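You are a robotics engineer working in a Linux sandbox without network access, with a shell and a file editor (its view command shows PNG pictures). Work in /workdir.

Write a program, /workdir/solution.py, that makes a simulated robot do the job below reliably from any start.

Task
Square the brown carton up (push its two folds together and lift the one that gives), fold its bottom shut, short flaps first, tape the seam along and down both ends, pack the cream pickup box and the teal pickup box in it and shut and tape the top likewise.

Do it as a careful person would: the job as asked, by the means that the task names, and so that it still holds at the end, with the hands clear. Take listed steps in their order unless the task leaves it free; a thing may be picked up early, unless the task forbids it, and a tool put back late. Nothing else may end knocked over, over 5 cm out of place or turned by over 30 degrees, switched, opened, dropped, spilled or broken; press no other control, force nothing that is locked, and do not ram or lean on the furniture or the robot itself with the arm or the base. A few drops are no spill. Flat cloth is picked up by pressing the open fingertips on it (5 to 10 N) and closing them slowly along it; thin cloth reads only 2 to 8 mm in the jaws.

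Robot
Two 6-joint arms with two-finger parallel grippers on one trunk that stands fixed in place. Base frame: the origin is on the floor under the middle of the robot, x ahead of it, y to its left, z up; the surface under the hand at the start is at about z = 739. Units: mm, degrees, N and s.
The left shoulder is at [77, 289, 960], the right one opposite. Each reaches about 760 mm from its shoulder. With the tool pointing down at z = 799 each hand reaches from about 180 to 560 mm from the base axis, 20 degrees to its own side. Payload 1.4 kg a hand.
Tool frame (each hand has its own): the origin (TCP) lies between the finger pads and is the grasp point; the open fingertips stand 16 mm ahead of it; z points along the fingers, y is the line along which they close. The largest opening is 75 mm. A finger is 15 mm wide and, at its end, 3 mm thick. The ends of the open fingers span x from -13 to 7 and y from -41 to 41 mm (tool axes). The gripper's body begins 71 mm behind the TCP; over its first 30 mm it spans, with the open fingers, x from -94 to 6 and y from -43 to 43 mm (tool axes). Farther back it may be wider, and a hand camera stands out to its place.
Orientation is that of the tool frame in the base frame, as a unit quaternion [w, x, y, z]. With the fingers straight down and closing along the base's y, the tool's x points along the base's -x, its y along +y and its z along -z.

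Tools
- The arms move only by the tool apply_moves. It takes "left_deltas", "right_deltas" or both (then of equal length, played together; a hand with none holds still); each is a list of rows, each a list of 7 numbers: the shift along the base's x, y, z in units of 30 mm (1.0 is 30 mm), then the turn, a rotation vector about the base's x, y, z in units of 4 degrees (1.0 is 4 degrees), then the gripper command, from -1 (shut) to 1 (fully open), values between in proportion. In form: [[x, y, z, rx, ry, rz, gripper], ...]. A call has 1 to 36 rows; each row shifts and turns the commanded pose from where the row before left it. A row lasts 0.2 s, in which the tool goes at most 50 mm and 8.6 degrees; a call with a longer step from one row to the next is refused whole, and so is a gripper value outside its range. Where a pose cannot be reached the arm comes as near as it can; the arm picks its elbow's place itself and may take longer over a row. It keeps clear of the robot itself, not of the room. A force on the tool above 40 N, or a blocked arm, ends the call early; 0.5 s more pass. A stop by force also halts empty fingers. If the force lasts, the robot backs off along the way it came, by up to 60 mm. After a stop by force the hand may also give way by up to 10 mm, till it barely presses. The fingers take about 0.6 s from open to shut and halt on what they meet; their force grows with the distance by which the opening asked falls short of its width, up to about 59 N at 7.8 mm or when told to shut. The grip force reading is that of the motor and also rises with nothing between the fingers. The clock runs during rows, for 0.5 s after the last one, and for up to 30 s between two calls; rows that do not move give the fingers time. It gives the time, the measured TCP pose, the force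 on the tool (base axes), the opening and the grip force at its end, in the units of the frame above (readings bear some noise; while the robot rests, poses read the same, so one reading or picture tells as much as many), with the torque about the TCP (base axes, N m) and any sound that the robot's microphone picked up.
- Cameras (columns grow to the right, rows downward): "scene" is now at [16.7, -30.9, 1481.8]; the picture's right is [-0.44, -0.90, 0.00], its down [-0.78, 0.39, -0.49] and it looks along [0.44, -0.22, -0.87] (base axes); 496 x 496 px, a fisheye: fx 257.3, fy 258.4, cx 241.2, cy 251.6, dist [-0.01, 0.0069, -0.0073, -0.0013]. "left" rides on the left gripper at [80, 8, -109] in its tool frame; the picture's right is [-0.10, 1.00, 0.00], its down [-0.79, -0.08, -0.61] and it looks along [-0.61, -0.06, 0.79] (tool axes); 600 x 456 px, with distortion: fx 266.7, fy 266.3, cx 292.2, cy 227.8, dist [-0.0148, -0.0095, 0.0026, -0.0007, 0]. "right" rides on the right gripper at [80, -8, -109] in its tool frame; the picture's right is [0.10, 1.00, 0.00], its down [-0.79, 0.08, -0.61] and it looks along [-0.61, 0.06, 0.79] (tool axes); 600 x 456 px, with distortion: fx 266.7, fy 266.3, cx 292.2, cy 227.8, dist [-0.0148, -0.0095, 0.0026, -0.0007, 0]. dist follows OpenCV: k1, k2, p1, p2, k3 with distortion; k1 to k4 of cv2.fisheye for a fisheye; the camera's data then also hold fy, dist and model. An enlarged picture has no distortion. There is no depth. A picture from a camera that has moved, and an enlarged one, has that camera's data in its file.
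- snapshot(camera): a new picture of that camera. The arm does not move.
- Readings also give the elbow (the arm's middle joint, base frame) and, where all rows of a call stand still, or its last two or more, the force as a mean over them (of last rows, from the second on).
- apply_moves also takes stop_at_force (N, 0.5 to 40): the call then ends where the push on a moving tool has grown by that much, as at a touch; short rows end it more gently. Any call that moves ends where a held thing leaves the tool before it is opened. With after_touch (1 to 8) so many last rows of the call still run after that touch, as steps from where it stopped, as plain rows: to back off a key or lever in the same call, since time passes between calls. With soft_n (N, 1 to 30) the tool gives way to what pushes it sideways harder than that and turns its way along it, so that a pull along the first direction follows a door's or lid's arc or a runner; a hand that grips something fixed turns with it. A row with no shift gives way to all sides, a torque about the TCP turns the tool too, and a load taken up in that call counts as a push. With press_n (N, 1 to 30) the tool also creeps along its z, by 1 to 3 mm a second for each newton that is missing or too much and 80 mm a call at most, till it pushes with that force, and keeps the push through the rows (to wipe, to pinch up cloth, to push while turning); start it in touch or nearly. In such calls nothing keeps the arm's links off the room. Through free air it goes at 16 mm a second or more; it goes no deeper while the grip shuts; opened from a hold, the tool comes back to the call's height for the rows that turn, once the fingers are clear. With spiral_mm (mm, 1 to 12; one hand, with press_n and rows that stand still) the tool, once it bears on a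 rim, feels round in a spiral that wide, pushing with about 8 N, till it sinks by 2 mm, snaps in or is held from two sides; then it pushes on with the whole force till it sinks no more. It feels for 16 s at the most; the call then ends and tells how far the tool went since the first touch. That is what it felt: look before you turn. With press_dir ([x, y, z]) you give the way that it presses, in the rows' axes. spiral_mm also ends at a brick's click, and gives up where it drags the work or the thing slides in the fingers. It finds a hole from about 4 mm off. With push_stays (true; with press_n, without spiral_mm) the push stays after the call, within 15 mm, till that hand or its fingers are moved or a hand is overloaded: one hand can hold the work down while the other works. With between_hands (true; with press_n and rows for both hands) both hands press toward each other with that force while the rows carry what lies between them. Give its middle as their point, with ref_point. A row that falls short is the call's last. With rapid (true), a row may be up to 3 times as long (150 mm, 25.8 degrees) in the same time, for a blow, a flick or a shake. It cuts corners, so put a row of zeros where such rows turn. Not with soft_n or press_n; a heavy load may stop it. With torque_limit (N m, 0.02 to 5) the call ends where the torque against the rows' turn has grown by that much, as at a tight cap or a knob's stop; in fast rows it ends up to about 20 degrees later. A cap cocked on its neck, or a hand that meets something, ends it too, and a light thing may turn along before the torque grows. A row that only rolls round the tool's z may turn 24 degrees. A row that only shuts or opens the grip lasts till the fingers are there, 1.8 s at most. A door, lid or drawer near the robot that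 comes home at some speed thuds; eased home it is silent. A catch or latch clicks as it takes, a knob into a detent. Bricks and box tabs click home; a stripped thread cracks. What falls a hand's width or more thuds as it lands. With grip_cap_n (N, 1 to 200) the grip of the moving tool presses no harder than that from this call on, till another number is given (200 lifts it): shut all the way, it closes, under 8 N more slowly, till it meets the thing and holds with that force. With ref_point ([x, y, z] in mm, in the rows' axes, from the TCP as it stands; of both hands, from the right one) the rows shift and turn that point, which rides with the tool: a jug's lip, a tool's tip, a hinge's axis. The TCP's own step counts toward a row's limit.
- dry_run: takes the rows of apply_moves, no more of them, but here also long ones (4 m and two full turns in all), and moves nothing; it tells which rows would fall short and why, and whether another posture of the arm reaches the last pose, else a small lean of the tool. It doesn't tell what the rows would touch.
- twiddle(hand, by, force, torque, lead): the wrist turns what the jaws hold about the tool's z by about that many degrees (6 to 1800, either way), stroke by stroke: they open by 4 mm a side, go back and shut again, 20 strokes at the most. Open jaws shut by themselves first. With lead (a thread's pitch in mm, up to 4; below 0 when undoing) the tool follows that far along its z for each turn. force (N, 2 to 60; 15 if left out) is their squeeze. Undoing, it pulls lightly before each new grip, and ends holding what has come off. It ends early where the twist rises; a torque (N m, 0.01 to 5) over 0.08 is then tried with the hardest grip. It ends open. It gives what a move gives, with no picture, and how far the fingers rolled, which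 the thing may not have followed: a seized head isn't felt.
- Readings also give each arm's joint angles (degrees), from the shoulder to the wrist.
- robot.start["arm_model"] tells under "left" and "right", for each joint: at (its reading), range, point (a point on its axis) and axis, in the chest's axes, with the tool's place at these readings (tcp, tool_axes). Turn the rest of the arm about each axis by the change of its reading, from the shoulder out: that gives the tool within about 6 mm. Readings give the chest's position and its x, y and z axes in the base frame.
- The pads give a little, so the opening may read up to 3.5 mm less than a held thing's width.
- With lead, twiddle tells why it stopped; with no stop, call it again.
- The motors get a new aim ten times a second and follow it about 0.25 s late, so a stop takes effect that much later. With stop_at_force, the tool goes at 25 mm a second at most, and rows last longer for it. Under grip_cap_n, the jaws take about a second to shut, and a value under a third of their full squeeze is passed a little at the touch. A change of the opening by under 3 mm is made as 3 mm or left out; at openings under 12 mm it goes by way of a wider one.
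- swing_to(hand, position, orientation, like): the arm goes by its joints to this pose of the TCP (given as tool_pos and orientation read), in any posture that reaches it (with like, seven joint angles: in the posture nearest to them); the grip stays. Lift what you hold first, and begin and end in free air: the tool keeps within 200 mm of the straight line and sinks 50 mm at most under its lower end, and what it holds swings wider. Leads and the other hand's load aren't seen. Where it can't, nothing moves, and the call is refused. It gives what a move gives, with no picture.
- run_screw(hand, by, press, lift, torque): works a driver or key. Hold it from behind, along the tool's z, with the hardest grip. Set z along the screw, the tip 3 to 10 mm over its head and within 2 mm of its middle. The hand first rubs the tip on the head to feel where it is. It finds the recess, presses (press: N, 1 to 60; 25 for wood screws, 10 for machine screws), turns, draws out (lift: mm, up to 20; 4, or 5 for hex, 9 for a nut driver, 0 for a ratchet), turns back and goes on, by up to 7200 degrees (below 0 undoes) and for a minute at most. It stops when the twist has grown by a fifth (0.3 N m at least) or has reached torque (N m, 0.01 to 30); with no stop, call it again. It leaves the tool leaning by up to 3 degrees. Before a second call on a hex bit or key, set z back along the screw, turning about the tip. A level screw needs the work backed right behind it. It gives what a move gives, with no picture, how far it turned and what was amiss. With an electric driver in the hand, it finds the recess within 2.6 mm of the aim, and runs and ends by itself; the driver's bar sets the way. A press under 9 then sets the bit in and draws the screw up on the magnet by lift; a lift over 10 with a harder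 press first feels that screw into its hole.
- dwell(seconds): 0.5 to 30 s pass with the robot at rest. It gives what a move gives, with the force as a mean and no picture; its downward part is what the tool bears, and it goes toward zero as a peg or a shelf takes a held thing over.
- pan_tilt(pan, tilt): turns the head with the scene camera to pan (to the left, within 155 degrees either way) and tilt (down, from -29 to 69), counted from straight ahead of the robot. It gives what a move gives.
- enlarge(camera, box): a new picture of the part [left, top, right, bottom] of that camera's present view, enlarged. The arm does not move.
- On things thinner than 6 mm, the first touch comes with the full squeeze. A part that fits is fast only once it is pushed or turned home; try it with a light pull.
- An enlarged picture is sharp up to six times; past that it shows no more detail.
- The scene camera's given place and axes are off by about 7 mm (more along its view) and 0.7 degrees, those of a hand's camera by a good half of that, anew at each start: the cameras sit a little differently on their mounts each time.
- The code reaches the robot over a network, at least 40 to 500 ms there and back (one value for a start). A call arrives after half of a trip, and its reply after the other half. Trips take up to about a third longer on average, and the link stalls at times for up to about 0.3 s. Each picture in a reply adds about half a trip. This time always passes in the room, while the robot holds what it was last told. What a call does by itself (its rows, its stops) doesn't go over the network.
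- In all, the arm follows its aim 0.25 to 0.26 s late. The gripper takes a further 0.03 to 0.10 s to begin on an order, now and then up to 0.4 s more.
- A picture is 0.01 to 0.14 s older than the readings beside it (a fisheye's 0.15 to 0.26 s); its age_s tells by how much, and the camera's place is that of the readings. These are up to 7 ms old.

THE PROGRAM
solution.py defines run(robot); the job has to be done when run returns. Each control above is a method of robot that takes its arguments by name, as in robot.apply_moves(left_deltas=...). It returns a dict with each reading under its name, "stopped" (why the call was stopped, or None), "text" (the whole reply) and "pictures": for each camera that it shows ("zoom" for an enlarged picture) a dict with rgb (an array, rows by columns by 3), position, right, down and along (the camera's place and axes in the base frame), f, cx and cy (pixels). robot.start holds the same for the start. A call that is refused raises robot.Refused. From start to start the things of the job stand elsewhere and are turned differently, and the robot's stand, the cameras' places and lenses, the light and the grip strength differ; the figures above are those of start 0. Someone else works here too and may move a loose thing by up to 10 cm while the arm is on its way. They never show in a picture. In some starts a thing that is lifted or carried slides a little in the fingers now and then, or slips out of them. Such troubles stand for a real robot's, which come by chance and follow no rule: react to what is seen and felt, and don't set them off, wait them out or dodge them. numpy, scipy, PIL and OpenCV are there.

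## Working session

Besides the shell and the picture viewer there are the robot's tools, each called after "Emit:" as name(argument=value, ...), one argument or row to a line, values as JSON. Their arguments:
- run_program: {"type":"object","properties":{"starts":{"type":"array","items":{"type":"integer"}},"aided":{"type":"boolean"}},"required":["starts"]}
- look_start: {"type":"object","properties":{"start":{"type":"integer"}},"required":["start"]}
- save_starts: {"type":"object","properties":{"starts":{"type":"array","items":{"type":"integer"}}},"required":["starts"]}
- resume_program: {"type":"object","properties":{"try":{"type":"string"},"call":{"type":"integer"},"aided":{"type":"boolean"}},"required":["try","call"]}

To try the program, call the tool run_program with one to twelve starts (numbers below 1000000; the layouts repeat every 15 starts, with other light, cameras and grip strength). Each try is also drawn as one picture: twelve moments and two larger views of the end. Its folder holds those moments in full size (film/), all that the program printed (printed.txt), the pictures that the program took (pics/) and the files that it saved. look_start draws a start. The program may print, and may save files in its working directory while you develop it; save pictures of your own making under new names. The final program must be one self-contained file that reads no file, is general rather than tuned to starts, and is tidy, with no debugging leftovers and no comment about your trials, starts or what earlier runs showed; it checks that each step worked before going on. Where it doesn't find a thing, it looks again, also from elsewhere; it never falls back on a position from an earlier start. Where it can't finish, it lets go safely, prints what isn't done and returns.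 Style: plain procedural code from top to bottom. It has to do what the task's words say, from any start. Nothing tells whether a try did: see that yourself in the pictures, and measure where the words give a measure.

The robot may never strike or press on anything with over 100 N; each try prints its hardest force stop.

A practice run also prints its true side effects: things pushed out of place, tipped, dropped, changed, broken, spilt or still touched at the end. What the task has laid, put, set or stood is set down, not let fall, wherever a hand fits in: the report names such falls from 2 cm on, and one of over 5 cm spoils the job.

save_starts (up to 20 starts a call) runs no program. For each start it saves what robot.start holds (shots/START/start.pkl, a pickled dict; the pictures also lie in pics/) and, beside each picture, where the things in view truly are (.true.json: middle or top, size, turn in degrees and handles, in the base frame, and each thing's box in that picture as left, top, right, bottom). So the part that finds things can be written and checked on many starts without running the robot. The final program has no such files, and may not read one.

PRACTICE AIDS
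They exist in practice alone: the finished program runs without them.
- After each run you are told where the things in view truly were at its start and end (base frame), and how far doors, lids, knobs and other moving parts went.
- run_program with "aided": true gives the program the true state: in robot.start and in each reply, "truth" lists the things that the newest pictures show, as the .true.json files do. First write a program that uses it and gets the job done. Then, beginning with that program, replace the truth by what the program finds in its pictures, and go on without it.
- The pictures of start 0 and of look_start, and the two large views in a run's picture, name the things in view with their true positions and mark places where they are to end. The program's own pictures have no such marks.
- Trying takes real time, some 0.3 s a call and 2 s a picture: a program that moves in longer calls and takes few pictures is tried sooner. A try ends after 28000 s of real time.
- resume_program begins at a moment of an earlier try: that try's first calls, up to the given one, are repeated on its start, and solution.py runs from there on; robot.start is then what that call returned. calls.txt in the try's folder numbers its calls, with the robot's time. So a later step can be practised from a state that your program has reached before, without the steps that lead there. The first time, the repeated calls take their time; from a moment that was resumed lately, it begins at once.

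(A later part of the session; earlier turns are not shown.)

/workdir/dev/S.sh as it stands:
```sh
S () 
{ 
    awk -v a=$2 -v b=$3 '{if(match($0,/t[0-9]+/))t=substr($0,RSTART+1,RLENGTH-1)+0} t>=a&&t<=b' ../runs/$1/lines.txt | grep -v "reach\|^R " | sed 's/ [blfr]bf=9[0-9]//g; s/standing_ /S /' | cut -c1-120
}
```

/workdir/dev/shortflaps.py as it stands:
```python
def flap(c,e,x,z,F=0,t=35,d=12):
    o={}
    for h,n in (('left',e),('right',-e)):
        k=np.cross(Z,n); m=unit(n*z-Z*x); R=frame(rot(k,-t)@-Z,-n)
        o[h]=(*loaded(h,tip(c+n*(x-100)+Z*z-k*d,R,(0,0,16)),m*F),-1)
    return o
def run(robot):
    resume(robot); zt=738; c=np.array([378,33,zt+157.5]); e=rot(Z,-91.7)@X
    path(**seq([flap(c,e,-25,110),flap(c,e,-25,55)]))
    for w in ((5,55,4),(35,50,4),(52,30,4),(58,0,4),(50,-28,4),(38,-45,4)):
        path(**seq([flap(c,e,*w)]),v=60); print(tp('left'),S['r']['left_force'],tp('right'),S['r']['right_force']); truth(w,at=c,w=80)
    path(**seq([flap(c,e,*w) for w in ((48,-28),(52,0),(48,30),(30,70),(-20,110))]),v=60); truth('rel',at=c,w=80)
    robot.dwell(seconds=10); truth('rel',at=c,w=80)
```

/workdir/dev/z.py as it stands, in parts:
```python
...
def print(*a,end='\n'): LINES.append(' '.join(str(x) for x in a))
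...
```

```bash
cd /workdir && cat > dev/pv.py <<'EOF'
import sys,cv2,glob,numpy as np
r,cols,w=sys.argv[1],int(sys.argv[2]),int(sys.argv[3]); o=[]
for n in sys.argv[4:]:
    im=cv2.imread(glob.glob('/workdir/runs/%s/pics/%03d_*.png'%(r,int(n)))[0]); im=cv2.resize(im,(w,w),interpolation=cv2.INTER_AREA); cv2.putText(im,n,(4,16),0,.5,(0,0,255),1); o.append(im)
o+=[o[0]*0]*(-len(o)%cols); cv2.imwrite('/workdir/m.png',np.vstack([np.hstack(o[i:i+cols]) for i in range(0,len(o),cols)]))
EOF
python3 - <<'EOF'
import glob
c=[l.split() for l in open('/workdir/runs/108_start110/calls.txt') if l.split()[-1] in('enlarge','snapshot')]
f=sorted(glob.glob('/workdir/runs/108_start110/pics/*.png'))
print(len(c),len(f))
print(' '.join('%s:%s=%s'%(a[0],a[1],b.split('/')[-1][:3]) for a,b in list(zip(c[::-1],f[::-1]))[:40][::-1]))
EOF
```

```text
91 94
122:232.0=147 123:238.1=148 124:239.9=149 125:241.5=150 126:241.8=151 127:243.2=152 128:243.5=153 129:244.9=154 131:248.2=157 147:282.7=175 148:288.7=176 150:294.7=179 157:312.9=187 158:315.3=188 160:321.1=190 167:340.9=198 168:344.9=199 170:349.7=202 171:351.5=203 174:364.8=206 176:370.6=209 183:391.6=217 184:395.2=218 186:399.9=220 187:401.6=221 190:414.7=225 192:420.3=227 199:442.4=235 200:446.2=236 202:450.8=238 205:463.7=242 207:469.3=244 214:492.4=252 215:496.2=253 217:500.9=255 218:502.6=256 221:515.9=260 223:521.5=262 230:545.4=270 231:549.2=271
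```

```bash
cd /workdir && python3 dev/pv.py 108_start110 4 310 187 190 198 202 209 217 227 235 244 252 262 270; cd dev; . S.sh; S 109_start110 270 350
```

```text
t273 #41 lying_car 417 67 735 -90 91 0.39 lw=90
> t273 raise_near_end 
t285 #42 lying_car 417 67 735 -90 90 0.37 lw=90
t303 #44 S 378 3 852 90 89 1 0 3 1 1 -2 -1 -0 0.37 lw=89
> t303 bend_short_flaps 
t311 #45 S 377 3 852 90 89 1 1 3 0 0 -2 -0 1 0.36 lw=89
t331 #46 S 377 5 852 91 87 96 94 2 -1 0 -2 -1 2 0.41 lw=87
t331 #47 S 377 5 852 91 87 94 93 2 -1 1 -3 -1 2 0.41 lw=87
> t331 carry_by_end_walls 
t339 #48 S 377 5 852 91 87 99 100 2 -1 1 -4 -0 2 0.36 lw=87
```

View /workdir/m.png

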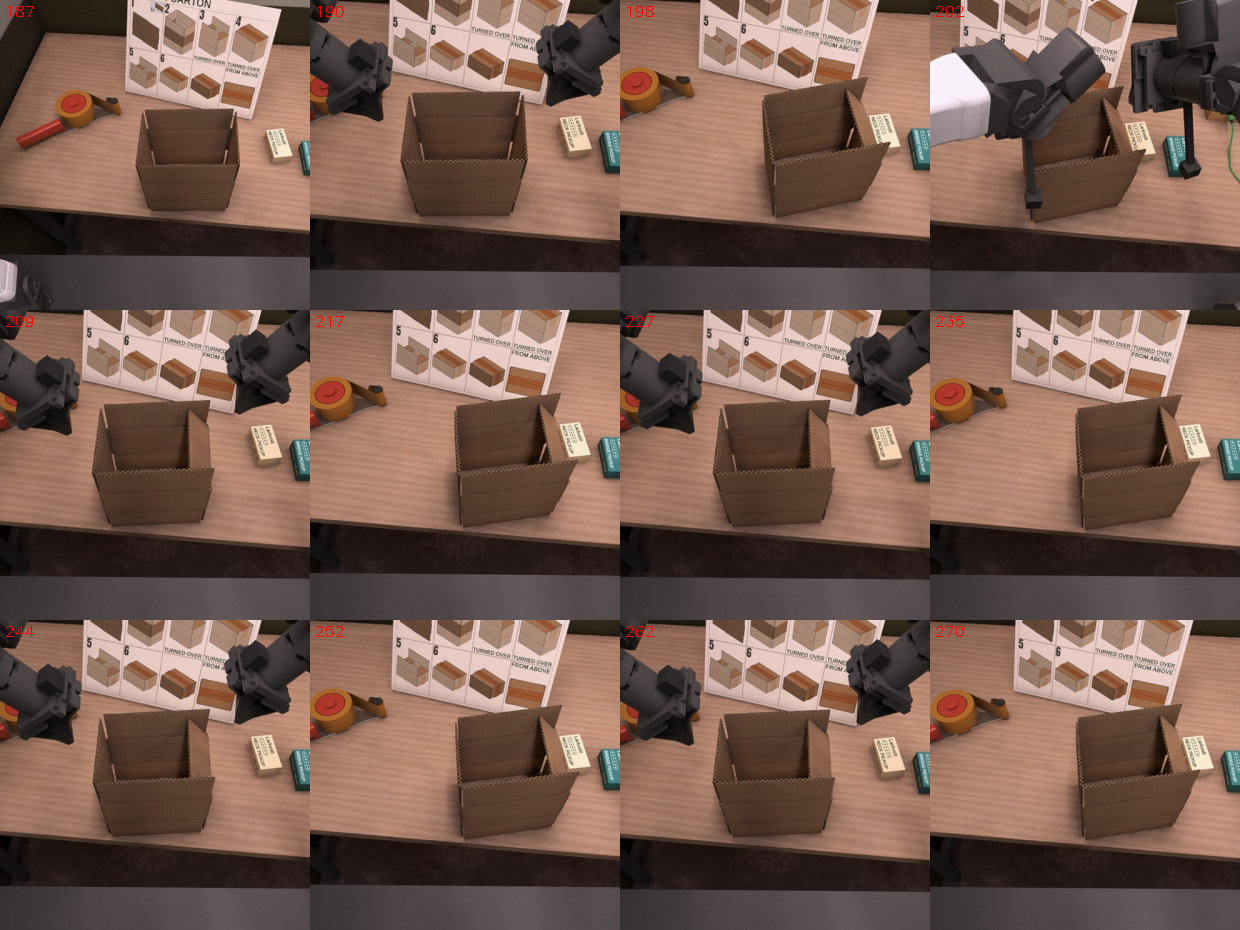

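```bash
cd /workdir && for d in runs/{096,102,103,106,109}_*; do [ -f $d/lines.txt ] && echo ${d##*start} $(grep -m1 -A2 bend_short_flaps $d/lines.txt | tail -2 | awk '{printf "y%s yaw%s w%s %s | ",$5,$7,$8,$NF}'); done; cat src/e_take.py
```

```text
25 y7 yaw90 w88 lw=88 | y5 yaw93 w87 rbf=100 |
26
27
28 y7 yaw91 w88 lw=88 | y7 yaw94 w87 rbf=104 |
29 y4 yaw89 w86 lw=87 | y5 yaw94 w87 rbf=103 |
34 y3 yaw91 w88 lw=88 | y4 yaw94 w87 rbf=103 |
36 y3 yaw92 w88 lw=88 | y2 yaw96 w87 rbf=104 |
38
30 y-1 yaw91 w89 lw=89 | y-1 yaw95 w87 rbf=104 |
32 y-2 yaw90 w89 lw=88 | y-1 yaw93 w87 rbf=104 |
37 y2 yaw90 w87 lw=87 | y3 yaw93 w87 rbf=104 |
41 y0 yaw91 w89 lw=89 | y1 yaw92 w87 rbf=104 |
44 y5 yaw90 w88 lw=88 | y6 yaw93 w87 rbf=102 |
35 y3 yaw90 w88 lw=88 | y4 yaw92 w87 rbf=102 |
39 y1 yaw91 w88 lw=88 | y2 yaw94 w87 rbf=103 |
40 y7 yaw90 w87 lw=87 | y11 yaw93 w87 rbf=102 |
42 y6 yaw91 w89 lw=89 | y8 yaw91 w87 rbf=103 |
43 y2 yaw92 w87 lw=87 | y0 yaw95 w87 rbf=104 |
47 y-2 yaw90 w88 lw=88 | y-2 yaw92 w87 rbf=102 |
51 y4 yaw93 w88 lw=88 | y4 yaw96 w87 rbf=102 |
53 y1 yaw91 w89 lw=89 | y-0 yaw93 w87 rbf=104 |
45 y4 yaw88 w88 lw=88 | y5 yaw90 w88 rbf=101 |
46 y1 yaw87 w88 lw=88 | y1 yaw90 w87 rbf=102 |
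48 y1 yaw90 w88 lw=88 | y0 yaw93 w87 rbf=104 |
49 y4 yaw89 w88 lw=88 | y5 yaw92 w87 rbf=102 |
50 y3 yaw89 w88 lw=88 | y4 yaw91 w87 rbf=103 |
51 y1 yaw93 w88 lw=88 | y1 yaw97 w88 rbf=103 |
52 y2 yaw92 w89 lw=89 | y1 yaw94 w87 rbf=102 |
54 y2 yaw89 w89 lw=88 | y: yaw2 w(row degrees) |
110 y3 yaw90 w89 lw=89 | y5 yaw91 w87 rbf=94 |
111 y0 yaw90 w88 lw=88 | y2 yaw93 w87 rbf=102 |
# ---------------------------------------------------------------- taking and putting down the boxes and the gun

# A thing's model, the hand for it, the jaws' opening round it and their squeeze.
HANDLING = {"gun": (lying_gun, "left", 52, 200), **dict.fromkeys(BOXES, (pickup_box, "right", 75, 12))}
FOR_ROLLING = 355, 410, -14    # the x, y and yaw at which the left hand can roll the gun over


def raised(waypoint, height, opening=None):
    return waypoint[0] + Z * height, waypoint[1], opening, NO_PUSH


def box_grasp(values, tilt=PACKING_TILT):
    """Across the box, with the camera toward the end that suits the right arm."""
    radial = azimuth(from_shoulder("right", values))
    return aim(values[:3] + Z * (values[6] - 3), leaning(heading(radial + wrap(values[3] - radial, 180)), tilt), at=TCP)


def gun_grasp(values, tilt=-15):
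    """On the handle, leaning away from the roll. With a tilt below 0, as for taping, the camera is toward the roll."""
    place, axes = gun_frame(values)
    spot = place + axes[:, 0] * np.interp(tilt, [-5, 15, 28], [33, 19, 23] if values[4] else [48, 22, 35])
    return aim([*spot[:2], max(spot[2], values[2] + GUN_HEIGHT) - 8], leaning(np.sign(tilt) * heading(values[3]), tilt), at=TCP)


def grasp_on(name, values, *tilt):
    return (gun_grasp if name == "gun" else box_grasp)(values, *tilt)


def ease(name, values, *tilt):
    """How easily a thing that lies so can be taken; below 0 it cannot."""
    return leeway(HANDLING[name][1], [raised(grasp_on(name, values, *tilt), height) for height in (0, 100)])


def see_thing(name, hand=None):
    things[name] = np.r_[on_table(things[name]), things[name][3:]]
    return measure(name, HANDLING[name][0], [5, 5, 1.5 if hand else 0, 3] + ([0] if name == "gun" else [0.4, 0.4, 0]), hand)


def gun_load(place, axes, tool_place=TCP, tool_axes=np.eye(3)):
    return GUN_WEIGHT, (place + axes @ GUN_MASS_AT - tool_place) @ tool_axes


def take(name, *tilt):
    """Grips a thing on the table, after a last look from close by."""
    _, hand, opening, squeeze = HANDLING[name]
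    for _ in range(6):
        before = things[name]
        if ease(name, before, *tilt) < -8:
            raise Disturbed("the %s is out of reach" % name)
        fly(**{hand: raised(grasp_on(name, before, *tilt), 85, opening)})
        values = see_thing(name, hand)
        grasp = grasp_on(name, values, *tilt)
        if norm(where(hand)[0] - raised(grasp, 85)[0]) > 20 or norm(turn_of(where(hand)[1] @ grasp[1].T)) > 12:
            continue
        move(**{hand: [raised(grasp, 45), raised(grasp, 14)]}, speed=70)
        move(**{hand: grasp}, speed=20)
        if where(hand)[0][2] < grasp[0][2] + 5:
            move(**{hand: [shifted(hand, opening=0)] * 8}, grip_cap_n=squeeze)
            if abs(gap(hand) - (25 if name == "gun" else values[5])) < 8:
                arms[hand].update(holds=(name, grasp), load=gun_load(*gun_frame(values), *grasp[:2]) if name == "gun" else (BOX_WEIGHT, TCP))
                return
        move(**{hand: [shifted(hand, opening=opening)] * 3 + [raised(grasp, 85)]})
    raise Disturbed("the %s could not be gripped" % name)


def let_go(hand, place):
    """Lowers what a hand holds till it stands, and draws the open hand up."""
    opening = HANDLING[arms[hand]["holds"][0]][2]
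    move(**{hand: raised(place, 12)}, speed=90)
    move(**{hand: raised(place, 0)}, speed=30)
    arms[hand].update(holds=None, load=NO_LOAD)
    move(**{hand: [raised(place, -1)] * 2 + [raised(place, -1, opening)] * 4})
    move(**{hand: raised(place, 85)}, grip_cap_n=200)


def back_out(retreat=40):
    """Takes the hands off the carton, sets down what they hold where it was taken, and parks them."""
    for hand in [hand for hand in HANDS if norm(where(hand)[0] - posture(hand, PARK)[0]) > 40]:
        opening = gap(hand) + 25 if gap(hand) > 1 and not arms[hand]["holds"] and not arms[hand]["goal"][2] else None
        back = -retreat * where(hand)[1][:, 2]
        move(**{hand: [shifted(hand, opening=opening)] * 3 + [shifted(hand, back + Z * up) for up in (10, 130)]}, speed=70)
    park(*[hand for hand in HANDS if not arms[hand]["holds"]])
    for hand in [hand for hand in HANDS if arms[hand]["holds"]]:
        fly(**{hand: raised(arms[hand]["holds"][1], 170)})
        let_go(hand, arms[hand]["holds"][1])
        park(hand)


def attempt(step, *arguments):
    """Returns whether a step ran undisturbed. If it did not, the hands have made way for a new look."""
    try:
        step(*arguments)
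        return True
    except Disturbed:
        try:
            back_out()
        except Disturbed:
            back_out(0)
        return False


def lies_at(name, goal):
    now, due = (corners(HANDLING[name][0](values)).mean(0) for values in (things[name], goal))
    turned = wrap(things[name][3:5] - goal[3:5]) if name == "gun" else wrap(things[name][3:4] - goal[3], 180)
    return norm(now - due) < 20 and norm(turned) < 8


def best_tilt(name, *places):
    """How easily a thing can be carried between places, and the hand's tilt for that."""
    tilts = (-15, -5, 28, 40, 15) if name == "gun" else (0, 8, -8, 16, -16, 24, 32, 40)
    return max(((min(10, *(ease(name, place, tilt) for place in places)), tilt) for tilt in tilts), key=lambda option: option[0])


def carry(name, goal):
    """Carries a thing low and straight to a goal, turning it the way round that the wrist allows."""
    tilt = best_tilt(name, things[name], goal)[1]
    hand, height, place = HANDLING[name][1], 15 if name == "gun" else 45, grasp_on(name, goal, tilt)
    take(name, tilt)
    first, turning = shifted(hand, Z * height), by_joints(hand, place)
    line = np.linspace(first[0], place[0] + Z * height, len(turning) + 1)
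    move(**{hand: [first] + [(p, *waypoint[1:]) for p, waypoint in zip(line[1:], turning)]}, speed=90)
    if norm(where(hand)[0] - line[-1]) > 25:
        raise Disturbed("the %s has not got to its place" % name)
    let_go(hand, place)
    things[name] = goal
    see_thing(name, hand)
    park(hand)


def roll_gun():
    """Rolls the gun from its wrong side up onto its roll and roller."""
    take("gun", 15)
    values, (p, axes, _, _), path = things["gun"], arms["left"]["goal"], []
    place, gun_axes = gun_frame(values)
    for angle in np.linspace(0, 78, 7):
        new_place, new_axes = gun_frame(values + [0, 0, 0, 0, angle])
        path.append(aim(new_place + new_axes @ gun_axes.T @ (p - place), new_axes @ gun_axes.T @ axes, at=TCP))
    move(left=path, speed=60)
    arms["left"].update(holds=None, load=NO_LOAD)
    fallen.add("gun")
    back = -60 * path[-1][1][:, 2]
    move(left=[shifted("left", opening=opening) for opening in (30, 30, 45, 60, 75)] + [shifted("left", back + Z * up) for up in (0, 110)], speed=60)
    park("left")


def poke(hand, points):
    """Lowers the fingertips to the first of some points, takes them through the others and parks them."""
    away, points = from_shoulder(hand, np.mean(points, 0)), [points[0] + Z * 90, *points, points[-1] + Z * 90]
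    fingers = leaning(unit(away), np.interp(norm(away) + points[1][2] - TABLE, [410, 710], [0, 55]))[:, 2]
    path = max(([aim(point, frame(fingers, np.cross(away, Z) * side), 0) for point in points] for side in (1, -1)),
               key=lambda option: leeway(hand, option))
    fly(**{hand: path[0]})
    move(**{hand: path}, speed=60)
    park(hand)


def move_box_toward(name, goal):
    """Carries a box to a goal or, where it lies too far off for a grip, draws it nearer."""
    values = things[name]
    if best_tilt(name, values, goal)[0] > -5:
        return carry(name, goal)
    away = unit(from_shoulder("right", values))
    far_side = max((corners(pickup_box(values)) - values[:3]) @ away)
    poke("right", [values[:3] + away * (far_side + out) + Z * 15 for out in (40, -40, -25)])
    things[name] = np.r_[values[:3] - away * 50, values[3:]]


def tip_gun():
    """Tips the gun from its edge onto its plate."""
    place, axes = gun_frame(things["gun"])
    fallen.add("gun")
    poke("left", [place + axes @ (HUB + Z * out) + Z * up for out, up in ((55, 40), (30, 40), (5, 50), (-25, 52), (-50, 45))])


def swing_gun(angle):
    """Pushes the gun's handle round its roll."""
    stages = [(swung(things["gun"], share * angle), off) for share, off in ((0, 35), (0, 14), (0.5, 14), (1, 14), (1, 35))]
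    poke("left", [there[:3] + heading(there[3] + 90) * np.sign(angle) * off + Z * 18 for there, off in stages])
    things["gun"] = stages[-1][0]


def clearance(values):
    """How far a gun that lies so is from the wall, the leaflet and the carton."""
    points, stand = corners(lying_gun(values)), things["leaflet"]
    ahead, aside, _ = ((points - stand[:3]) @ turn(stand[3] * Z)).T
    return np.min([(world["wall"][0] - points) @ world["wall"][1], np.maximum(-ahead, abs(aside) - 212),
                   norm(points[:, :2] - things["carton"][:2]) - 110])


def way_to_swing(least_ease):
    """The turn about its roll that brings the gun's handle within reach soonest, and past the least."""
    options = []
    for sense in (1, -1):
        cost = 0
        for angle in sense * np.arange(20, 300, 10):
            cost += max(1, 25 - clearance(swung(things["gun"], angle)))
            if best_tilt("gun", swung(things["gun"], angle))[0] > min(least_ease + 3, 9):
                break
        options.append((cost, angle))
    return min(options)[1]


def move_gun_toward(goal, least_ease):
    """One step toward having the gun at a goal: into reach, into the open, right side up or there."""
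    values = things["gun"]
    in_the_open = np.r_[on_table(FOR_ROLLING), FOR_ROLLING[2], values[4]]
    if values[4] % 180:
        return tip_gun()
    if values[4] and lies_at("gun", in_the_open):
        return roll_gun()
    goal = in_the_open if values[4] else goal
    stops = [swung(in_the_open, goal[3] - in_the_open[3] + share * wrap(values[3] - goal[3])) for share in np.linspace(0, 1, 5)]
    for stop in [goal] + [stop for stop in stops if clearance(stop) > 10 and not lies_at("gun", stop)]:
        if best_tilt("gun", values, stop)[0] >= min(least_ease, best_tilt("gun", stop)[0] - 2):
            return carry("gun", stop)
    return swing_gun(np.clip(way_to_swing(least_ease), -45, 45))


def shift_thing(name, goal):
    """Brings a thing to another place on the table, unless it is there."""
    setbacks = 0
    for _ in range(16):
        if lies_at(name, goal):
            return
        setbacks += not (attempt(move_gun_toward, goal, 4 * setbacks - 3) if name == "gun" else attempt(move_box_toward, name, goal))
        see_thing(name)
    raise Failed("the %s could not be put in its place" % name)


# ---------------------------------------------------------------- making room

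def bare_table(pic, own):
    """The part of a picture that shows bare table, going by the colour round the part `own`."""
    mix = np.array([[0.1, 0.1, 0.1], [1, -1, 0], [0, 1, -1]]).T
    fine, coarse = (np.log(rgb + 15.0) @ mix for rgb in (cv2.GaussianBlur(pic["rgb"], (0, 0), 1.2), cv2.medianBlur(pic["rgb"], 25)))
    usual = np.median(coarse[(cv2.dilate(own.astype(np.uint8), np.ones((41, 41))) > 0) & ~own], 0)
    return (norm(fine - coarse) < 0.08) & (norm(coarse - usual) < 0.16) | own


def free_place(name, needed):
    """A near place for a thing that is bare, outside the needed areas and easy to reach; where it lies, if that will do."""
    values = see_thing(name)
    body, middle = corners(HANDLING[name][0](values)), values[:3]
    foot, pic = body * [1, 1, 0] + Z * values[2], from_above(middle, 340)
    taken = np.any([outline(pic, corners(area[None]) * [1, 1, 0] + Z * values[2], 0) for area in needed], 0)
    if ease(name, values) > 5 and (taken & outline(pic, foot, 0)).sum() < 150:
        return values
    covered, elbow_room = ~bare_table(pic, outline(pic, np.r_[body, foot], 12)), outline(pic, middle[None], 52)
    shifts = sheet(np.array([340, 340, 0]), -Y * 340 / 56, -X * 340 / 56, 112, 112)
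    options = []
    for twist in range(-100, 101, 5):
        shape = outline(pic, (foot - middle) @ turn(twist * Z).T + middle, 10)
        overlap = sum(weight * cv2.filter2D(np.float32(mask), -1, np.float32(part))[::5, ::5]
                      for weight, mask, part in ((0.3, taken, shape), (2, covered, shape | elbow_room)))
        costs = norm(shifts) + abs(twist) + overlap
        options += [(cost, *shift, twist) for cost, shift in zip(costs[costs < 1500], shifts[costs < 1500])]
    least, best = np.inf, None
    for cost, *shift, twist in sorted(options):
        if cost > least:
            break
        goal = np.r_[on_table(middle + shift), values[3] + twist, values[4:]]
        cost += np.interp(ease(name, goal), [2, 6, 12], [500, 120, 0], left=np.inf)
        if cost < least:
            least, best = cost, goal
    if best is None:
        raise Failed("there is no room to put the %s aside" % name)
    return best


def make_room(names, also_needed=()):
    """Moves things out of the carton's and the hands' way, to where they can be taken for packing or taping."""
    needed = [block([world["middle"], 43, 0], np.eye(3), (200, 514, 1)), block(work_place(18) - X * 15, np.eye(3), (270, 464, 1))]
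    for name in sorted(names, key=lambda name: -abs(things[name][1])):
        shift_thing(name, free_place(name, [*needed, *also_needed]))


def work_place(y):
    return on_table([min(world["middle"], 375), y])


def flat_middle(values):
    return values[:3] + heading(values[3]) * WIDTH / 2


def next_slide(values):
    """The flat carton's values along its next slide toward the place for squaring, and the line across which it is held."""
    rest = wrap(-90 - values[3])
    lines = [line for line in (0, 180, 90, -90) if abs(wrap(line - rest)) < 57]
    twist, line = max(((np.clip(rest, -42 - wrap(line - rest), 42 - wrap(line - rest)), line) for line in lines),
                      key=lambda option: option[0] * rest)
    way = (on_table([world["middle"], -22]) - flat_middle(values)) * (1 if twist == rest else 0.5)
    return [np.r_[flat_middle(values) + s * way - heading(values[3] + s * twist) * WIDTH / 2, values[3] + s * twist, values[4]]
            for s in np.linspace(0, 1, 7)], line


def slide_grip(values, line, out=0, up=0, squeeze=0):
    """Both hands' fingertips at opposite edges of the flat carton."""
    across, half = heading(values[3] + line), (LENGTH + WIDTH) / 2 if line % 180 == 0 else LONG_HINGE + FLAP
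    grip = []
    for hand, side in SIDE.items():
        edge = on_table(flat_middle(values) - side * across * half)
        if side * cos(line) < -0.5:
            edge = edge + WIDTH * (heading(values[3]) * (cos(values[4]) - 1) + Z * max(0, sin(values[4] - 6)))
        away = from_shoulder(hand, edge)
        axes = frame(leaning(unit(away), np.interp(norm(away), [420, 580], [0, 40]))[:, 2], side * (Y - across))
        grip.append(aim(edge - side * across * out + Z * (up + axes[2] @ (HEEL - lowest(axes))), axes, 0, side * across * squeeze, HEEL))
    return grip


def swept_areas(values):
    """What the flat carton and the fingertips pass over on the way to the place for squaring."""
    areas = []
    for _ in range(4):
        path, line = next_slide(values)
        areas += [block(flat_middle(step), turn(step[3] * Z), (360, 253, 1)) for step in path]
        areas += [block(tip[0], np.eye(3), (50, 50, 1)) for step in path[::6] for tip in slide_grip(step, line, 20)]
        values = path[-1]
    return areas


def off_middle(values):
    """How far the lying carton is from the place for squaring; up to 1 will do."""
    return max(abs(wrap(values[3] + 90)) / 7, norm(flat_middle(values)[:2] - [world["middle"], -15]) / 22)


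def touch_table(pair):
    """Lowers both hands' fingertips to waypoints on the table till it stops them, and corrects their heights by that."""
    move_both([[raised(waypoint, 10) for waypoint in pair]], speed=80)
    going = {hand: (waypoint, where(hand)[0][2] - 10) for hand, waypoint in zip(HANDS, pair)}
    if any(level > waypoint[0][2] + 10 for waypoint, level in going.values()):
        raise Disturbed("something lies under the fingertips")
    for height in range(6, -13, -3):
        move(**{hand: raised(waypoint, height) for hand, (waypoint, _) in going.items()}, speed=12)
        for hand in [hand for hand, (_, level) in going.items() if where(hand)[0][2] - level > height + 3.5]:
            arm, tip = arms[hand], where(hand, lowest(where(hand)[1]))
            excess = np.clip(tip[2] - on_table(tip)[2], -7, 7)
            arm.update(stand=arm["stand"] - Z * excess, mount=arm["mount"] - [0, 0, excess, 0, 0, 0], goal=raised(arm["goal"], -excess, 0))
            del going[hand]
        if not going:
            return


def slide(values):
    path, line = next_slide(values)
    fly(**dict(zip(HANDS, slide_grip(values, line, 18, 75))))
    check_carton(lying_carton)
    touch_table(slide_grip(values, line, 18))
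    move_both([slide_grip(values, line, *step) for step in ((18, 1), (-1, 1), (0, 0, 7))], speed=30)
    move_both([slide_grip(step, line, 0, 0.5, 7) for step in path[1:]], speed=50)
    move_both([slide_grip(path[-1], line, *step) for step in ((0, 2, 2), (15, 8), (18, 75))], speed=100)
    things["carton"] = path[-1]


def slide_carton():
    """Slides the flat carton between the fingertips to the middle, with its folds to the left and right."""
    way_is_clear = False
    for _ in range(9):
        values = measure("carton", lying_carton, [8, 8, 0, 4, 0])
        if not way_is_clear:
            make_room(HANDLING, swept_areas(values))
        if off_middle(values) < 1:
            return
        way_is_clear = attempt(slide, values)
    raise Failed("the flat carton could not be slid to the middle")
```

```bash
cd /workdir; grep -n "12" dev/shortflaps.py | head; cat > dev/pc.py <<'EOF'
import glob,sys
r,t0,t1=sys.argv[1],float(sys.argv[2]),float(sys.argv[3])
C=[l.split() for l in open('/workdir/runs/%s/calls.txt'%r) if l[0].isdigit()]
c=[x for x in C if x[3].strip(':') in('enlarge','snapshot')]
f=sorted(glob.glob('/workdir/runs/%s/pics/*.png'%r),key=lambda f:int(f.split('/')[-1].split('_')[0]))
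M={a[0]:b.split('/')[-1][:5] for a,b in zip(c[::-1],f[::-1])}
print(' '.join('%s:%.0f%s'%(x[0],float(x[1]),'='+M[x[0]] if x[0] in M else ('['+' '.join(x[4:])[:90]+']' if len(x)>4 else '')) for x in C if t0<=float(x[1])<=t1))
EOF
python3 dev/pc.py 108_start111 470 800
```

```text
1:def flap(c,e,x,z,F=0,t=35,d=12):
243:471 244:473 245:476 246:479 247:480 248:486 249:489 250:492 251:498 252:502 253:506 254:506=293_z 255:508=294_z 256:510=295_z 257:513 258:513=298_l 259:517 260:520 261:520=301_z 262:523 263:524 264:527 265:530 266:533 267:533=307_z 268:534=308_z 269:536=309_z 270:538=310_z 271:542=311_z 272:545=313_z 273:549=314_z 274:552=315_z 275:555 276:555=317_z 277:556=318_z 278:559=319_z 279:562=320_z 280:566=321_z 281:569=322_z 282:572=323_z 283:576 284:582 285:585 286:585=328_z 287:586=329_z 288:589=330_z 289:592=331_z 290:596=332_z 291:599=333_z 292:602=334_z 293:605 294:605=337_z 295:606=338_z 296:609=339_z 297:613=340_z 298:616=341_z 299:620=342_z 300:623=343_z 301:627 302:633 303:636 304:636=348_z 305:637=349_z 306:640=350_z 307:643=351_z 308:647=352_z 309:650=353_z 310:653=354_z 311:656 312:656=356_z 313:658=357_z 314:660=358_z 315:664=359_z 316:667=360_z 317:671=361_z 318:674=363_z 319:678 320:684 321:687 322:687=367_z 323:688=368_z 324:690=369_z 325:694=370_z 326:697=371_z 327:701=372_z 328:704=373_z 329:707 330:707=376_z 331:708=377_z 332:710=378_z 333:714=379_z 334:717=380_z 335:720=381_z 336:724=382_z 337:728 338:734 339:736 340:737=386_z 341:738=387_z 342:740=388_z 343:744=389_z 344:747=391_z 345:751=392_z 346:754=393_z 347:758 348:764 349:766 350:766=397_z 351:768=398_z 352:770=399_z 353:774=400_z 354:777=401_z 355:780=402_z 356:783=403_z 357:787 358:794 359:796 360:796=408_z 361:798=409_z
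```

```bash
cd /workdir && python3 dev/pc.py 108_start111 395 510; ls runs/108_start111/pics/*.png | xargs -n1 basename | awk -F_ '$1>235 && $1<320' | tr '\n' ' '; python3 dev/pv.py 108_start111 3 400 295 307 308 310 315 317
```

```text
210:396=245_z 211:398=246_z 212:400=247_z 213:403 214:403=249_z 215:406 216:410 217:410=253_z 218:412=254_z 219:418 220:418=256_l 221:421 222:423 223:425 224:425=260_l 225:429 226:436 227:438 228:438=265_l 229:443 230:444 231:446 232:446 233:447 234:450 235:451 236:452 237:454 238:458 239:461 240:464 241:466 242:466=280_l 243:471 244:473 245:476 246:479 247:480 248:486 249:489 250:492 251:498 252:502 253:506 254:506=293_z 255:508=294_z 256:510=295_z
244_zoom.png 245_zoom.png 246_zoom.png 247_zoom.png 249_zoom.png 253_zoom.png 254_zoom.png 256_left.png 260_left.png 265_left.png 280_left.png 293_zoom.png 294_zoom.png 295_zoom.png 298_left.png 301_zoom.png 307_zoom.png 308_zoom.png 309_zoom.png 310_zoom.png 311_zoom.png 313_zoom.png 314_zoom.png 315_zoom.png 317_zoom.png 318_zoom.png 319_zoom.png 
```

View /workdir/m.png

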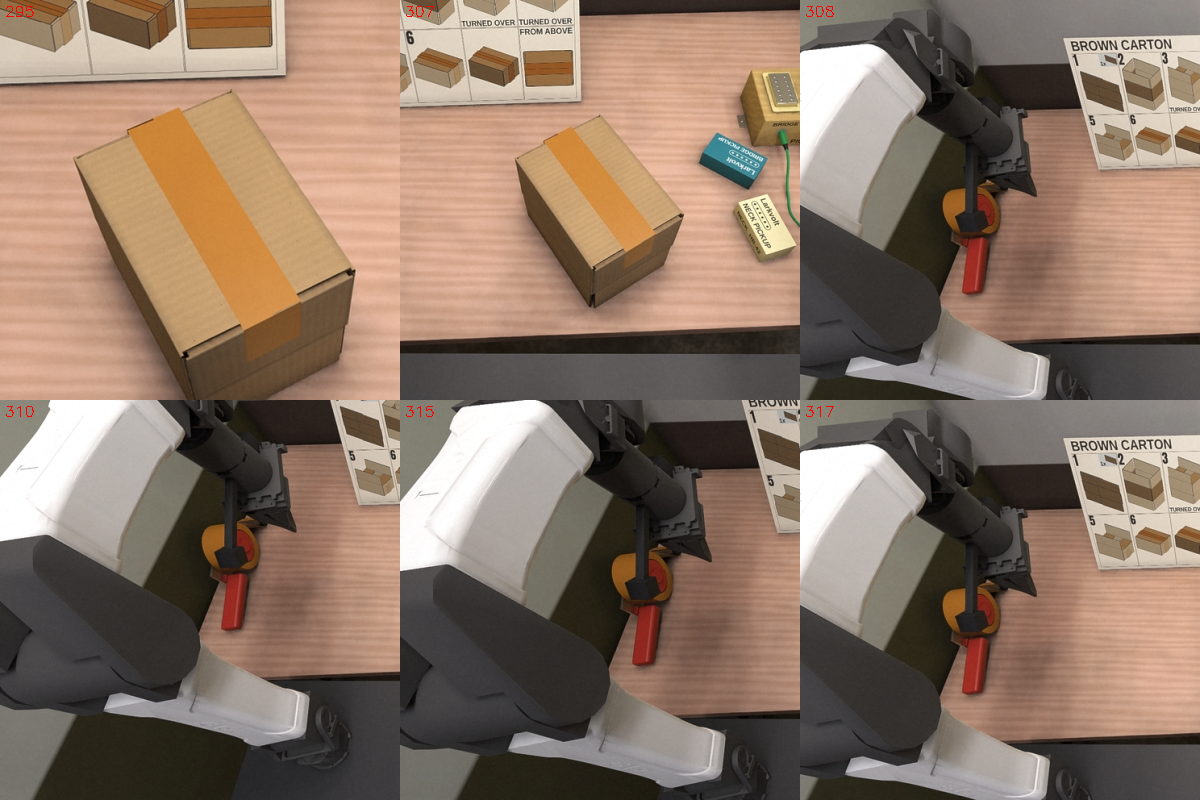

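```bash
cd /workdir && sed -n '/^def leaning/,$p' src/a_arm.py; cat dev/f23.py dev/ed.py
```

```text
def leaning(toward, tilt):
    """Tool axes with the fingers tilted from straight down toward a level direction, the camera underneath."""
    return frame(toward * sin(tilt) - Z * cos(tilt), -toward * cos(tilt) - Z * sin(tilt))


# ---------------------------------------------------------------- the arms' model

def forward(hand, q):
    """The tool's position and axes, and a point and the axis of each joint."""
    base = world["chest"] + [60, 300 * SIDE[hand], 0]
    out, across = heading(q[0]), heading(q[0] + 90)
    bend, pitch = q[1] + q[2], q[1] + q[2] + q[3] - 90
    shoulder = base + 20 * out
    elbow = shoulder + 264 * (out * sin(q[1]) + Z * cos(q[1]))
    forearm = elbow + out * (245 * sin(bend) - 60 * cos(bend)) + Z * (245 * cos(bend) + 60 * sin(bend))
    ahead, up = out * cos(pitch) - Z * sin(pitch), out * sin(pitch) + Z * cos(pitch)
    wrist = forearm + 74 * ahead
    z, side = ahead * cos(q[4]) + across * sin(q[4]), across * cos(q[4]) - ahead * sin(q[4])
    axes = np.column_stack([side * sin(q[5]) - up * cos(q[5]), side * cos(q[5]) + up * sin(q[5]), z])
    return (wrist - axes @ WRIST, axes, np.array([base, shoulder, elbow, forearm, wrist, wrist]),
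            np.array([Z, across, across, across, up, z]))


def inverse(hand, p, axes):
    """The joint angles for a pose, and how far they are from their limits (below 0: out of reach)."""
    wrist = p + axes @ WRIST - world["chest"] - [60, 300 * SIDE[hand], 0]
    az = azimuth(wrist)
    local = turn(-az * Z) @ axes
    yaw = np.degrees(np.arcsin(np.clip(local[1, 2], -1, 1)))
    pitch = np.degrees(np.arctan2(-local[2, 2], local[0, 2]))
    x = (turn(pitch * Y) @ turn(yaw * Z)).T @ local[:, 0]
    r, height = np.hypot(wrist[0], wrist[1]) - 20 - 74 * cos(pitch), wrist[2] + 74 * sin(pitch)
    upper, lower = 264, np.hypot(245, 60)
    d = np.clip(np.hypot(r, height), 30, upper + lower - 1)
    shoulder = np.degrees(np.arctan2(r, height) - np.arccos((upper ** 2 + d * d - lower ** 2) / (2 * upper * d)))
    elbow = 180 + np.degrees(np.arctan2(60, 245) - np.arccos((upper ** 2 + lower ** 2 - d * d) / (2 * upper * lower)))
    q = np.array([az, shoulder, elbow, wrap(pitch + 90 - shoulder - elbow), yaw, np.degrees(np.arctan2(x[1], -x[2]))])
    beyond = np.hypot(r, height) - d
    return q, -beyond if beyond > 0 else min((q - LOW).min(), (HIGH - q).min())


def from_shoulder(hand, place):
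    return np.array([place[0] - 60, place[1] - 300 * SIDE[hand], 0])


def torques(hand, q, push):
    """The joint torques that the arm's weight puts on it, and those that a push and the load in the hand call for."""
    p, axes, points, pins = forward(hand, q)
    masses = [((points[1] + points[2]) / 2, 12, 1), ((points[2] + points[3]) / 2, 9, 2), (points[4], 4, 3),
              (p + axes @ [-44, 0, -130], 3.5, 4), (p + axes @ [-35, 0, -80], 6, 5)]
    levers = np.cross(pins, Z)
    own = sum(((at - points) * levers).sum(1) * weight * (np.arange(6) <= link) for at, weight, link in masses)
    weight, at = arms[hand]["load"]
    asked = np.cross(pins, p - points) @ push[:3] + pins @ push[3:] - ((p + axes @ at - points) * levers).sum(1) * weight
    return own / 1000, asked / 1000


def flex(torque):
    """How far the links lie past their motors under these torques."""
    return 0.07 * GIVE * torque + 0.17 * np.tanh(torque / 0.15)


def reading(hand):
    w, x, y, z = world["reply"][hand + "_orientation"]
    return np.array(world["reply"][hand + "_tool_pos"], float), Rotation.from_quat([x, y, z, w]).as_matrix()


def gap(hand):
    return world["reply"][hand + "_finger_gap"]


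def strain(hand):
    """The torques that the soft joints bear, told from how far they stand off their commands."""
    arm = arms[hand]
    return (inverse(hand, *arm["command"])[0] - inverse(hand, *reading(hand))[0] - arm["lag"]) / GIVE


def where(hand, at=None):
    """The tool's true pose, or the true place of a point of it."""
    q = inverse(hand, *reading(hand))[0]
    p, axes = forward(hand, q + arms[hand]["offset"] + flex(torques(hand, q, NO_PUSH)[0] - strain(hand)))[:2]
    p = p + arms[hand]["stand"]
    return (p, axes) if at is None else p + axes @ at


# ---------------------------------------------------------------- moving

def aim(place, axes, opening=None, force=(0, 0, 0), at=TIP):
    """A waypoint: the tool's point `at` is at `place` and presses with `force`; the jaws stand `opening` apart."""
    lever = axes @ at
    return np.asarray(place, float) - lever, axes, opening, np.r_[force, np.cross(lever, force)]


def shifted(hand, shift=(0, 0, 0), opening=None):
    """A waypoint without a push, beside the last one."""
    p, axes = arms[hand]["goal"][:2]
    return p + shift, axes, opening, NO_PUSH


def lowest(axes):
    """The lowest corner of the shut fingertips."""
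    return min((corner + side * Y for corner in (TOE, HEEL) for side in (-3, 3)), key=lambda corner: axes[2] @ corner)


def leeway(hand, waypoints):
    """Like margin, but also minding the wall on the left, the robot's front beam and the arm's own foot."""
    worst = margin(hand, waypoints)
    for p, axes, *_ in waypoints:
        parts = np.array([*forward(hand, inverse(hand, p, axes)[0])[2][3:5], p + axes @ [-50, 0, -86], p + axes @ [80, 0, -109]])
        from_wall = (world["wall"][0] - parts) @ world["wall"][1] - [90, 75, 65, 35]
        from_beam = np.maximum(parts[:, 0] - 150, parts[:, 2] - 925) - [45, 45, 50, 20]
        from_foot = max(norm(from_shoulder(hand, parts[3] - arms[hand]["stand"])) - 192, parts[3, 2] - 872)
        worst = min(worst, from_wall.min() / 2, from_beam.min() / 2, from_foot / 2)
    return worst


def margin(hand, waypoints):
    return min(inverse(hand, *w[:2])[1] for w in waypoints)


def command_for(hand, p, axes, push):
    """The command that brings the tool truly to a pose, allowing for offsets, softness and friction."""
    arm = arms[hand]
    q = inverse(hand, p - arm["stand"], axes)[0]
    own, asked = torques(hand, q, push)
    motor = q - arm["offset"] - flex(own - asked)
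    arm["lag"] = np.clip(arm["lag"] + 2 * (motor - arm["motor"]), -STICTION, STICTION)
    arm["motor"] = motor
    return forward(hand, np.clip(motor + GIVE * asked + arm["lag"], LOW + 1, HIGH - 1))[:2]


def send(rows, **options):
    """Plays rows of apply_moves. Returns whether all of them ran."""
    for first in range(0, len(next(iter(rows.values()))), 36):
        part = {hand: np.array(rows[hand][first:first + 36]) for hand in rows}
        reply = world["reply"] = world["robot"].apply_moves(**{hand + "_deltas": part[hand].tolist() for hand in part}, **options)
        if reply["stopped"]:
            after_stop(reply["stopped"], all(hand in rows and arms[hand]["goal"][3].any() for hand in HANDS))
            return False
        if "out of reach" in reply["text"] or "would meet" in reply["text"]:
            for hand in rows:
                take_stock(hand, arms[hand]["goal"][3])
            return False
        for hand in rows:
            for row in part[hand]:
                p, axes = arms[hand]["command"]
                arms[hand]["command"] = p + row[:3] * 30, turn(row[3:6] * 4) @ axes
    return True


def after_stop(why, squeezing):
    """Notes where a lost thing fell. Only hands that seem blocked by the thing between them may go on."""
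    for hand, arm in arms.items():
        take_stock(hand)
        if arm["holds"] and "left the tool" in why and hand + " hand" in why:
            (name, grasp), (p, axes) = arm["holds"], where(hand)
            swing, values = axes @ grasp[1].T, things[name]
            things[name] = np.r_[on_table(p + swing @ (values[:3] - grasp[0])), azimuth(swing @ heading(values[3])), values[4:]]
            arm.update(holds=None, load=NO_LOAD)
            take_stock(hand)
            fallen.add(name)
    if not (squeezing and "blocked (hand on" in why):
        raise Disturbed("an arm " + why)


def take_stock(hand, push=NO_PUSH):
    """Starts the bookkeeping of a hand afresh from its readings."""
    arm, q = arms[hand], inverse(hand, *reading(hand))[0]
    arm.update(command=forward(hand, q + GIVE * torques(hand, q, push)[1])[:2], lag=np.zeros(6), motor=q)
    arm["goal"] = (*where(hand), arm["goal"][2], push)


def move(left=None, right=None, speed=150, rate=36, **options):
    """Takes the hands through waypoints in step. After one that they cannot reach, they go on to the next."""
    paths = {hand: path if isinstance(path, list) else [path] for hand, path in zip(HANDS, (left, right)) if path}
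    last = {hand: arms[hand]["command"] for hand in paths}
    rows = {hand: [] for hand in paths}
    for i in range(max(len(path) for path in paths.values())):
        legs = {}
        for hand, path in paths.items():
            a, b = arms[hand]["goal"], path[min(i, len(path) - 1)]
            b = arms[hand]["goal"] = (b[0], b[1], a[2] if b[2] is None else b[2], b[3])
            legs[hand] = a, b, turn_of(b[1] @ a[1].T)
        count = max(1 + int(5 * max(norm(b[0] - a[0]) / speed, norm(twist) / rate, norm(b[3][:3] - a[3][:3]) / 16))
                    for a, b, twist in legs.values())
        for s in np.arange(1, count + 1) / count:
            steps = {}
            for hand, (a, b, twist) in legs.items():
                p, axes = command_for(hand, a[0] + s * (b[0] - a[0]), turn(s * twist) @ a[1], a[3] + s * (b[3] - a[3]))
                steps[hand] = np.r_[(p - last[hand][0]) / 30, turn_of(axes @ last[hand][1].T) / 4]
                last[hand] = p, axes
            parts = max(1 + int(max(norm(step[:3]) / 1.6, norm(step[3:]) / 2.1)) for step in steps.values())
            for hand, step in steps.items():
                rows[hand] += [np.r_[step / parts, np.clip(legs[hand][1][2] / 37.5 - 1, -1, 1)]] * parts
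    if not send(rows, **options):
        lead = max(paths, key=lambda hand: len(paths[hand]))
        passed = 1 + np.argmin([norm(waypoint[0] - where(lead)[0]) for waypoint in paths[lead]])
        if passed < len(paths[lead]):
            move(**{hand: path[passed:] or path[-1] for hand, path in paths.items()}, speed=speed, rate=rate, **options)


def move_both(pairs, **how):
    move([pair[0] for pair in pairs], [pair[1] for pair in pairs], **how)


def by_joints(hand, waypoint):
    """Waypoints that lead from the last one to this one with all joints turning evenly."""
    a, b = inverse(hand, *arms[hand]["goal"][:2])[0], inverse(hand, *waypoint[:2])[0]
    return [(*forward(hand, a + (b - a) * s)[:2], waypoint[2], NO_PUSH) for s in (0.2, 0.4, 0.6, 0.8)] + [waypoint]


def posture(hand, q, opening=0):
    """The waypoint at the left arm's joint angles q, mirrored for the right arm."""
    side = SIDE[hand]
    return (*forward(hand, np.array(q, float) * [side, 1, 1, 1, side, side])[:2], opening, NO_PUSH)


def fly(**goals):
    """Takes hands through free air to their goals, and there corrects the bookkeeping of their commands."""
    move(**{hand: by_joints(hand, goal) for hand, goal in goals.items()}, speed=220, rate=42)
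    for hand, goal in goals.items():
        arm = arms[hand]
        sag = GIVE * torques(hand, arm["motor"], NO_PUSH)[1] + arm["lag"]
        (p, axes), (due, due_axes) = reading(hand), forward(hand, inverse(hand, *arm["command"])[0] - sag)[:2]
        if norm(p - due) > 4 or norm(turn_of(axes @ due_axes.T)) > 1.2:
            arm["command"] = arm["command"][0] + p - due, axes @ due_axes.T @ arm["command"][1]


def park(*hands):
    if hands:
        fly(**{hand: posture(hand, PARK, None) for hand in hands})


def wait(seconds):
    world["reply"] = world["robot"].dwell(seconds=seconds)


def set_up(robot):
    world.update({"robot": robot, "reply": robot.start, "chest": np.array(robot.start["chest position"], float), "taped ends": 0})
    for hand in HANDS:
        arms[hand] = {"offset": np.zeros(6), "mount": np.zeros(6), "stand": np.zeros(3), "load": NO_LOAD, "holds": None,
                      "goal": (None, None, gap(hand))}
        take_stock(hand)


def main(robot):
    resume(robot)
    if not attempt(put_in,"cream box", -1, 18, 29): see_flaps(things["carton"][5:9], ())
    if not seen_inside("cream box"): pack("cream box", -1, 18, 29)
    pack("teal box", 1, 14, 24); print('astray',world['boxes astray'])
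def sub(f,a,b,n=1):
    import glob
    f=glob.glob('/workdir/src/'+f+'*.py')[0]; s=open(f).read(); assert s.count(a)==n,(f,a,s.count(a)); open(f,'w').write(s.replace(a,b))
def redef(f,name,new):
    import glob,re
    f=glob.glob('/workdir/src/'+f+'*.py')[0]; s=open(f).read(); m=re.search(r'^def %s\(.*?\n\n\n'%name,s,re.S|re.M); assert m,name
    open(f,'w').write(s[:m.start()]+(new.strip('\n')+'\n\n\n' if new else '')+s[m.end():])
```

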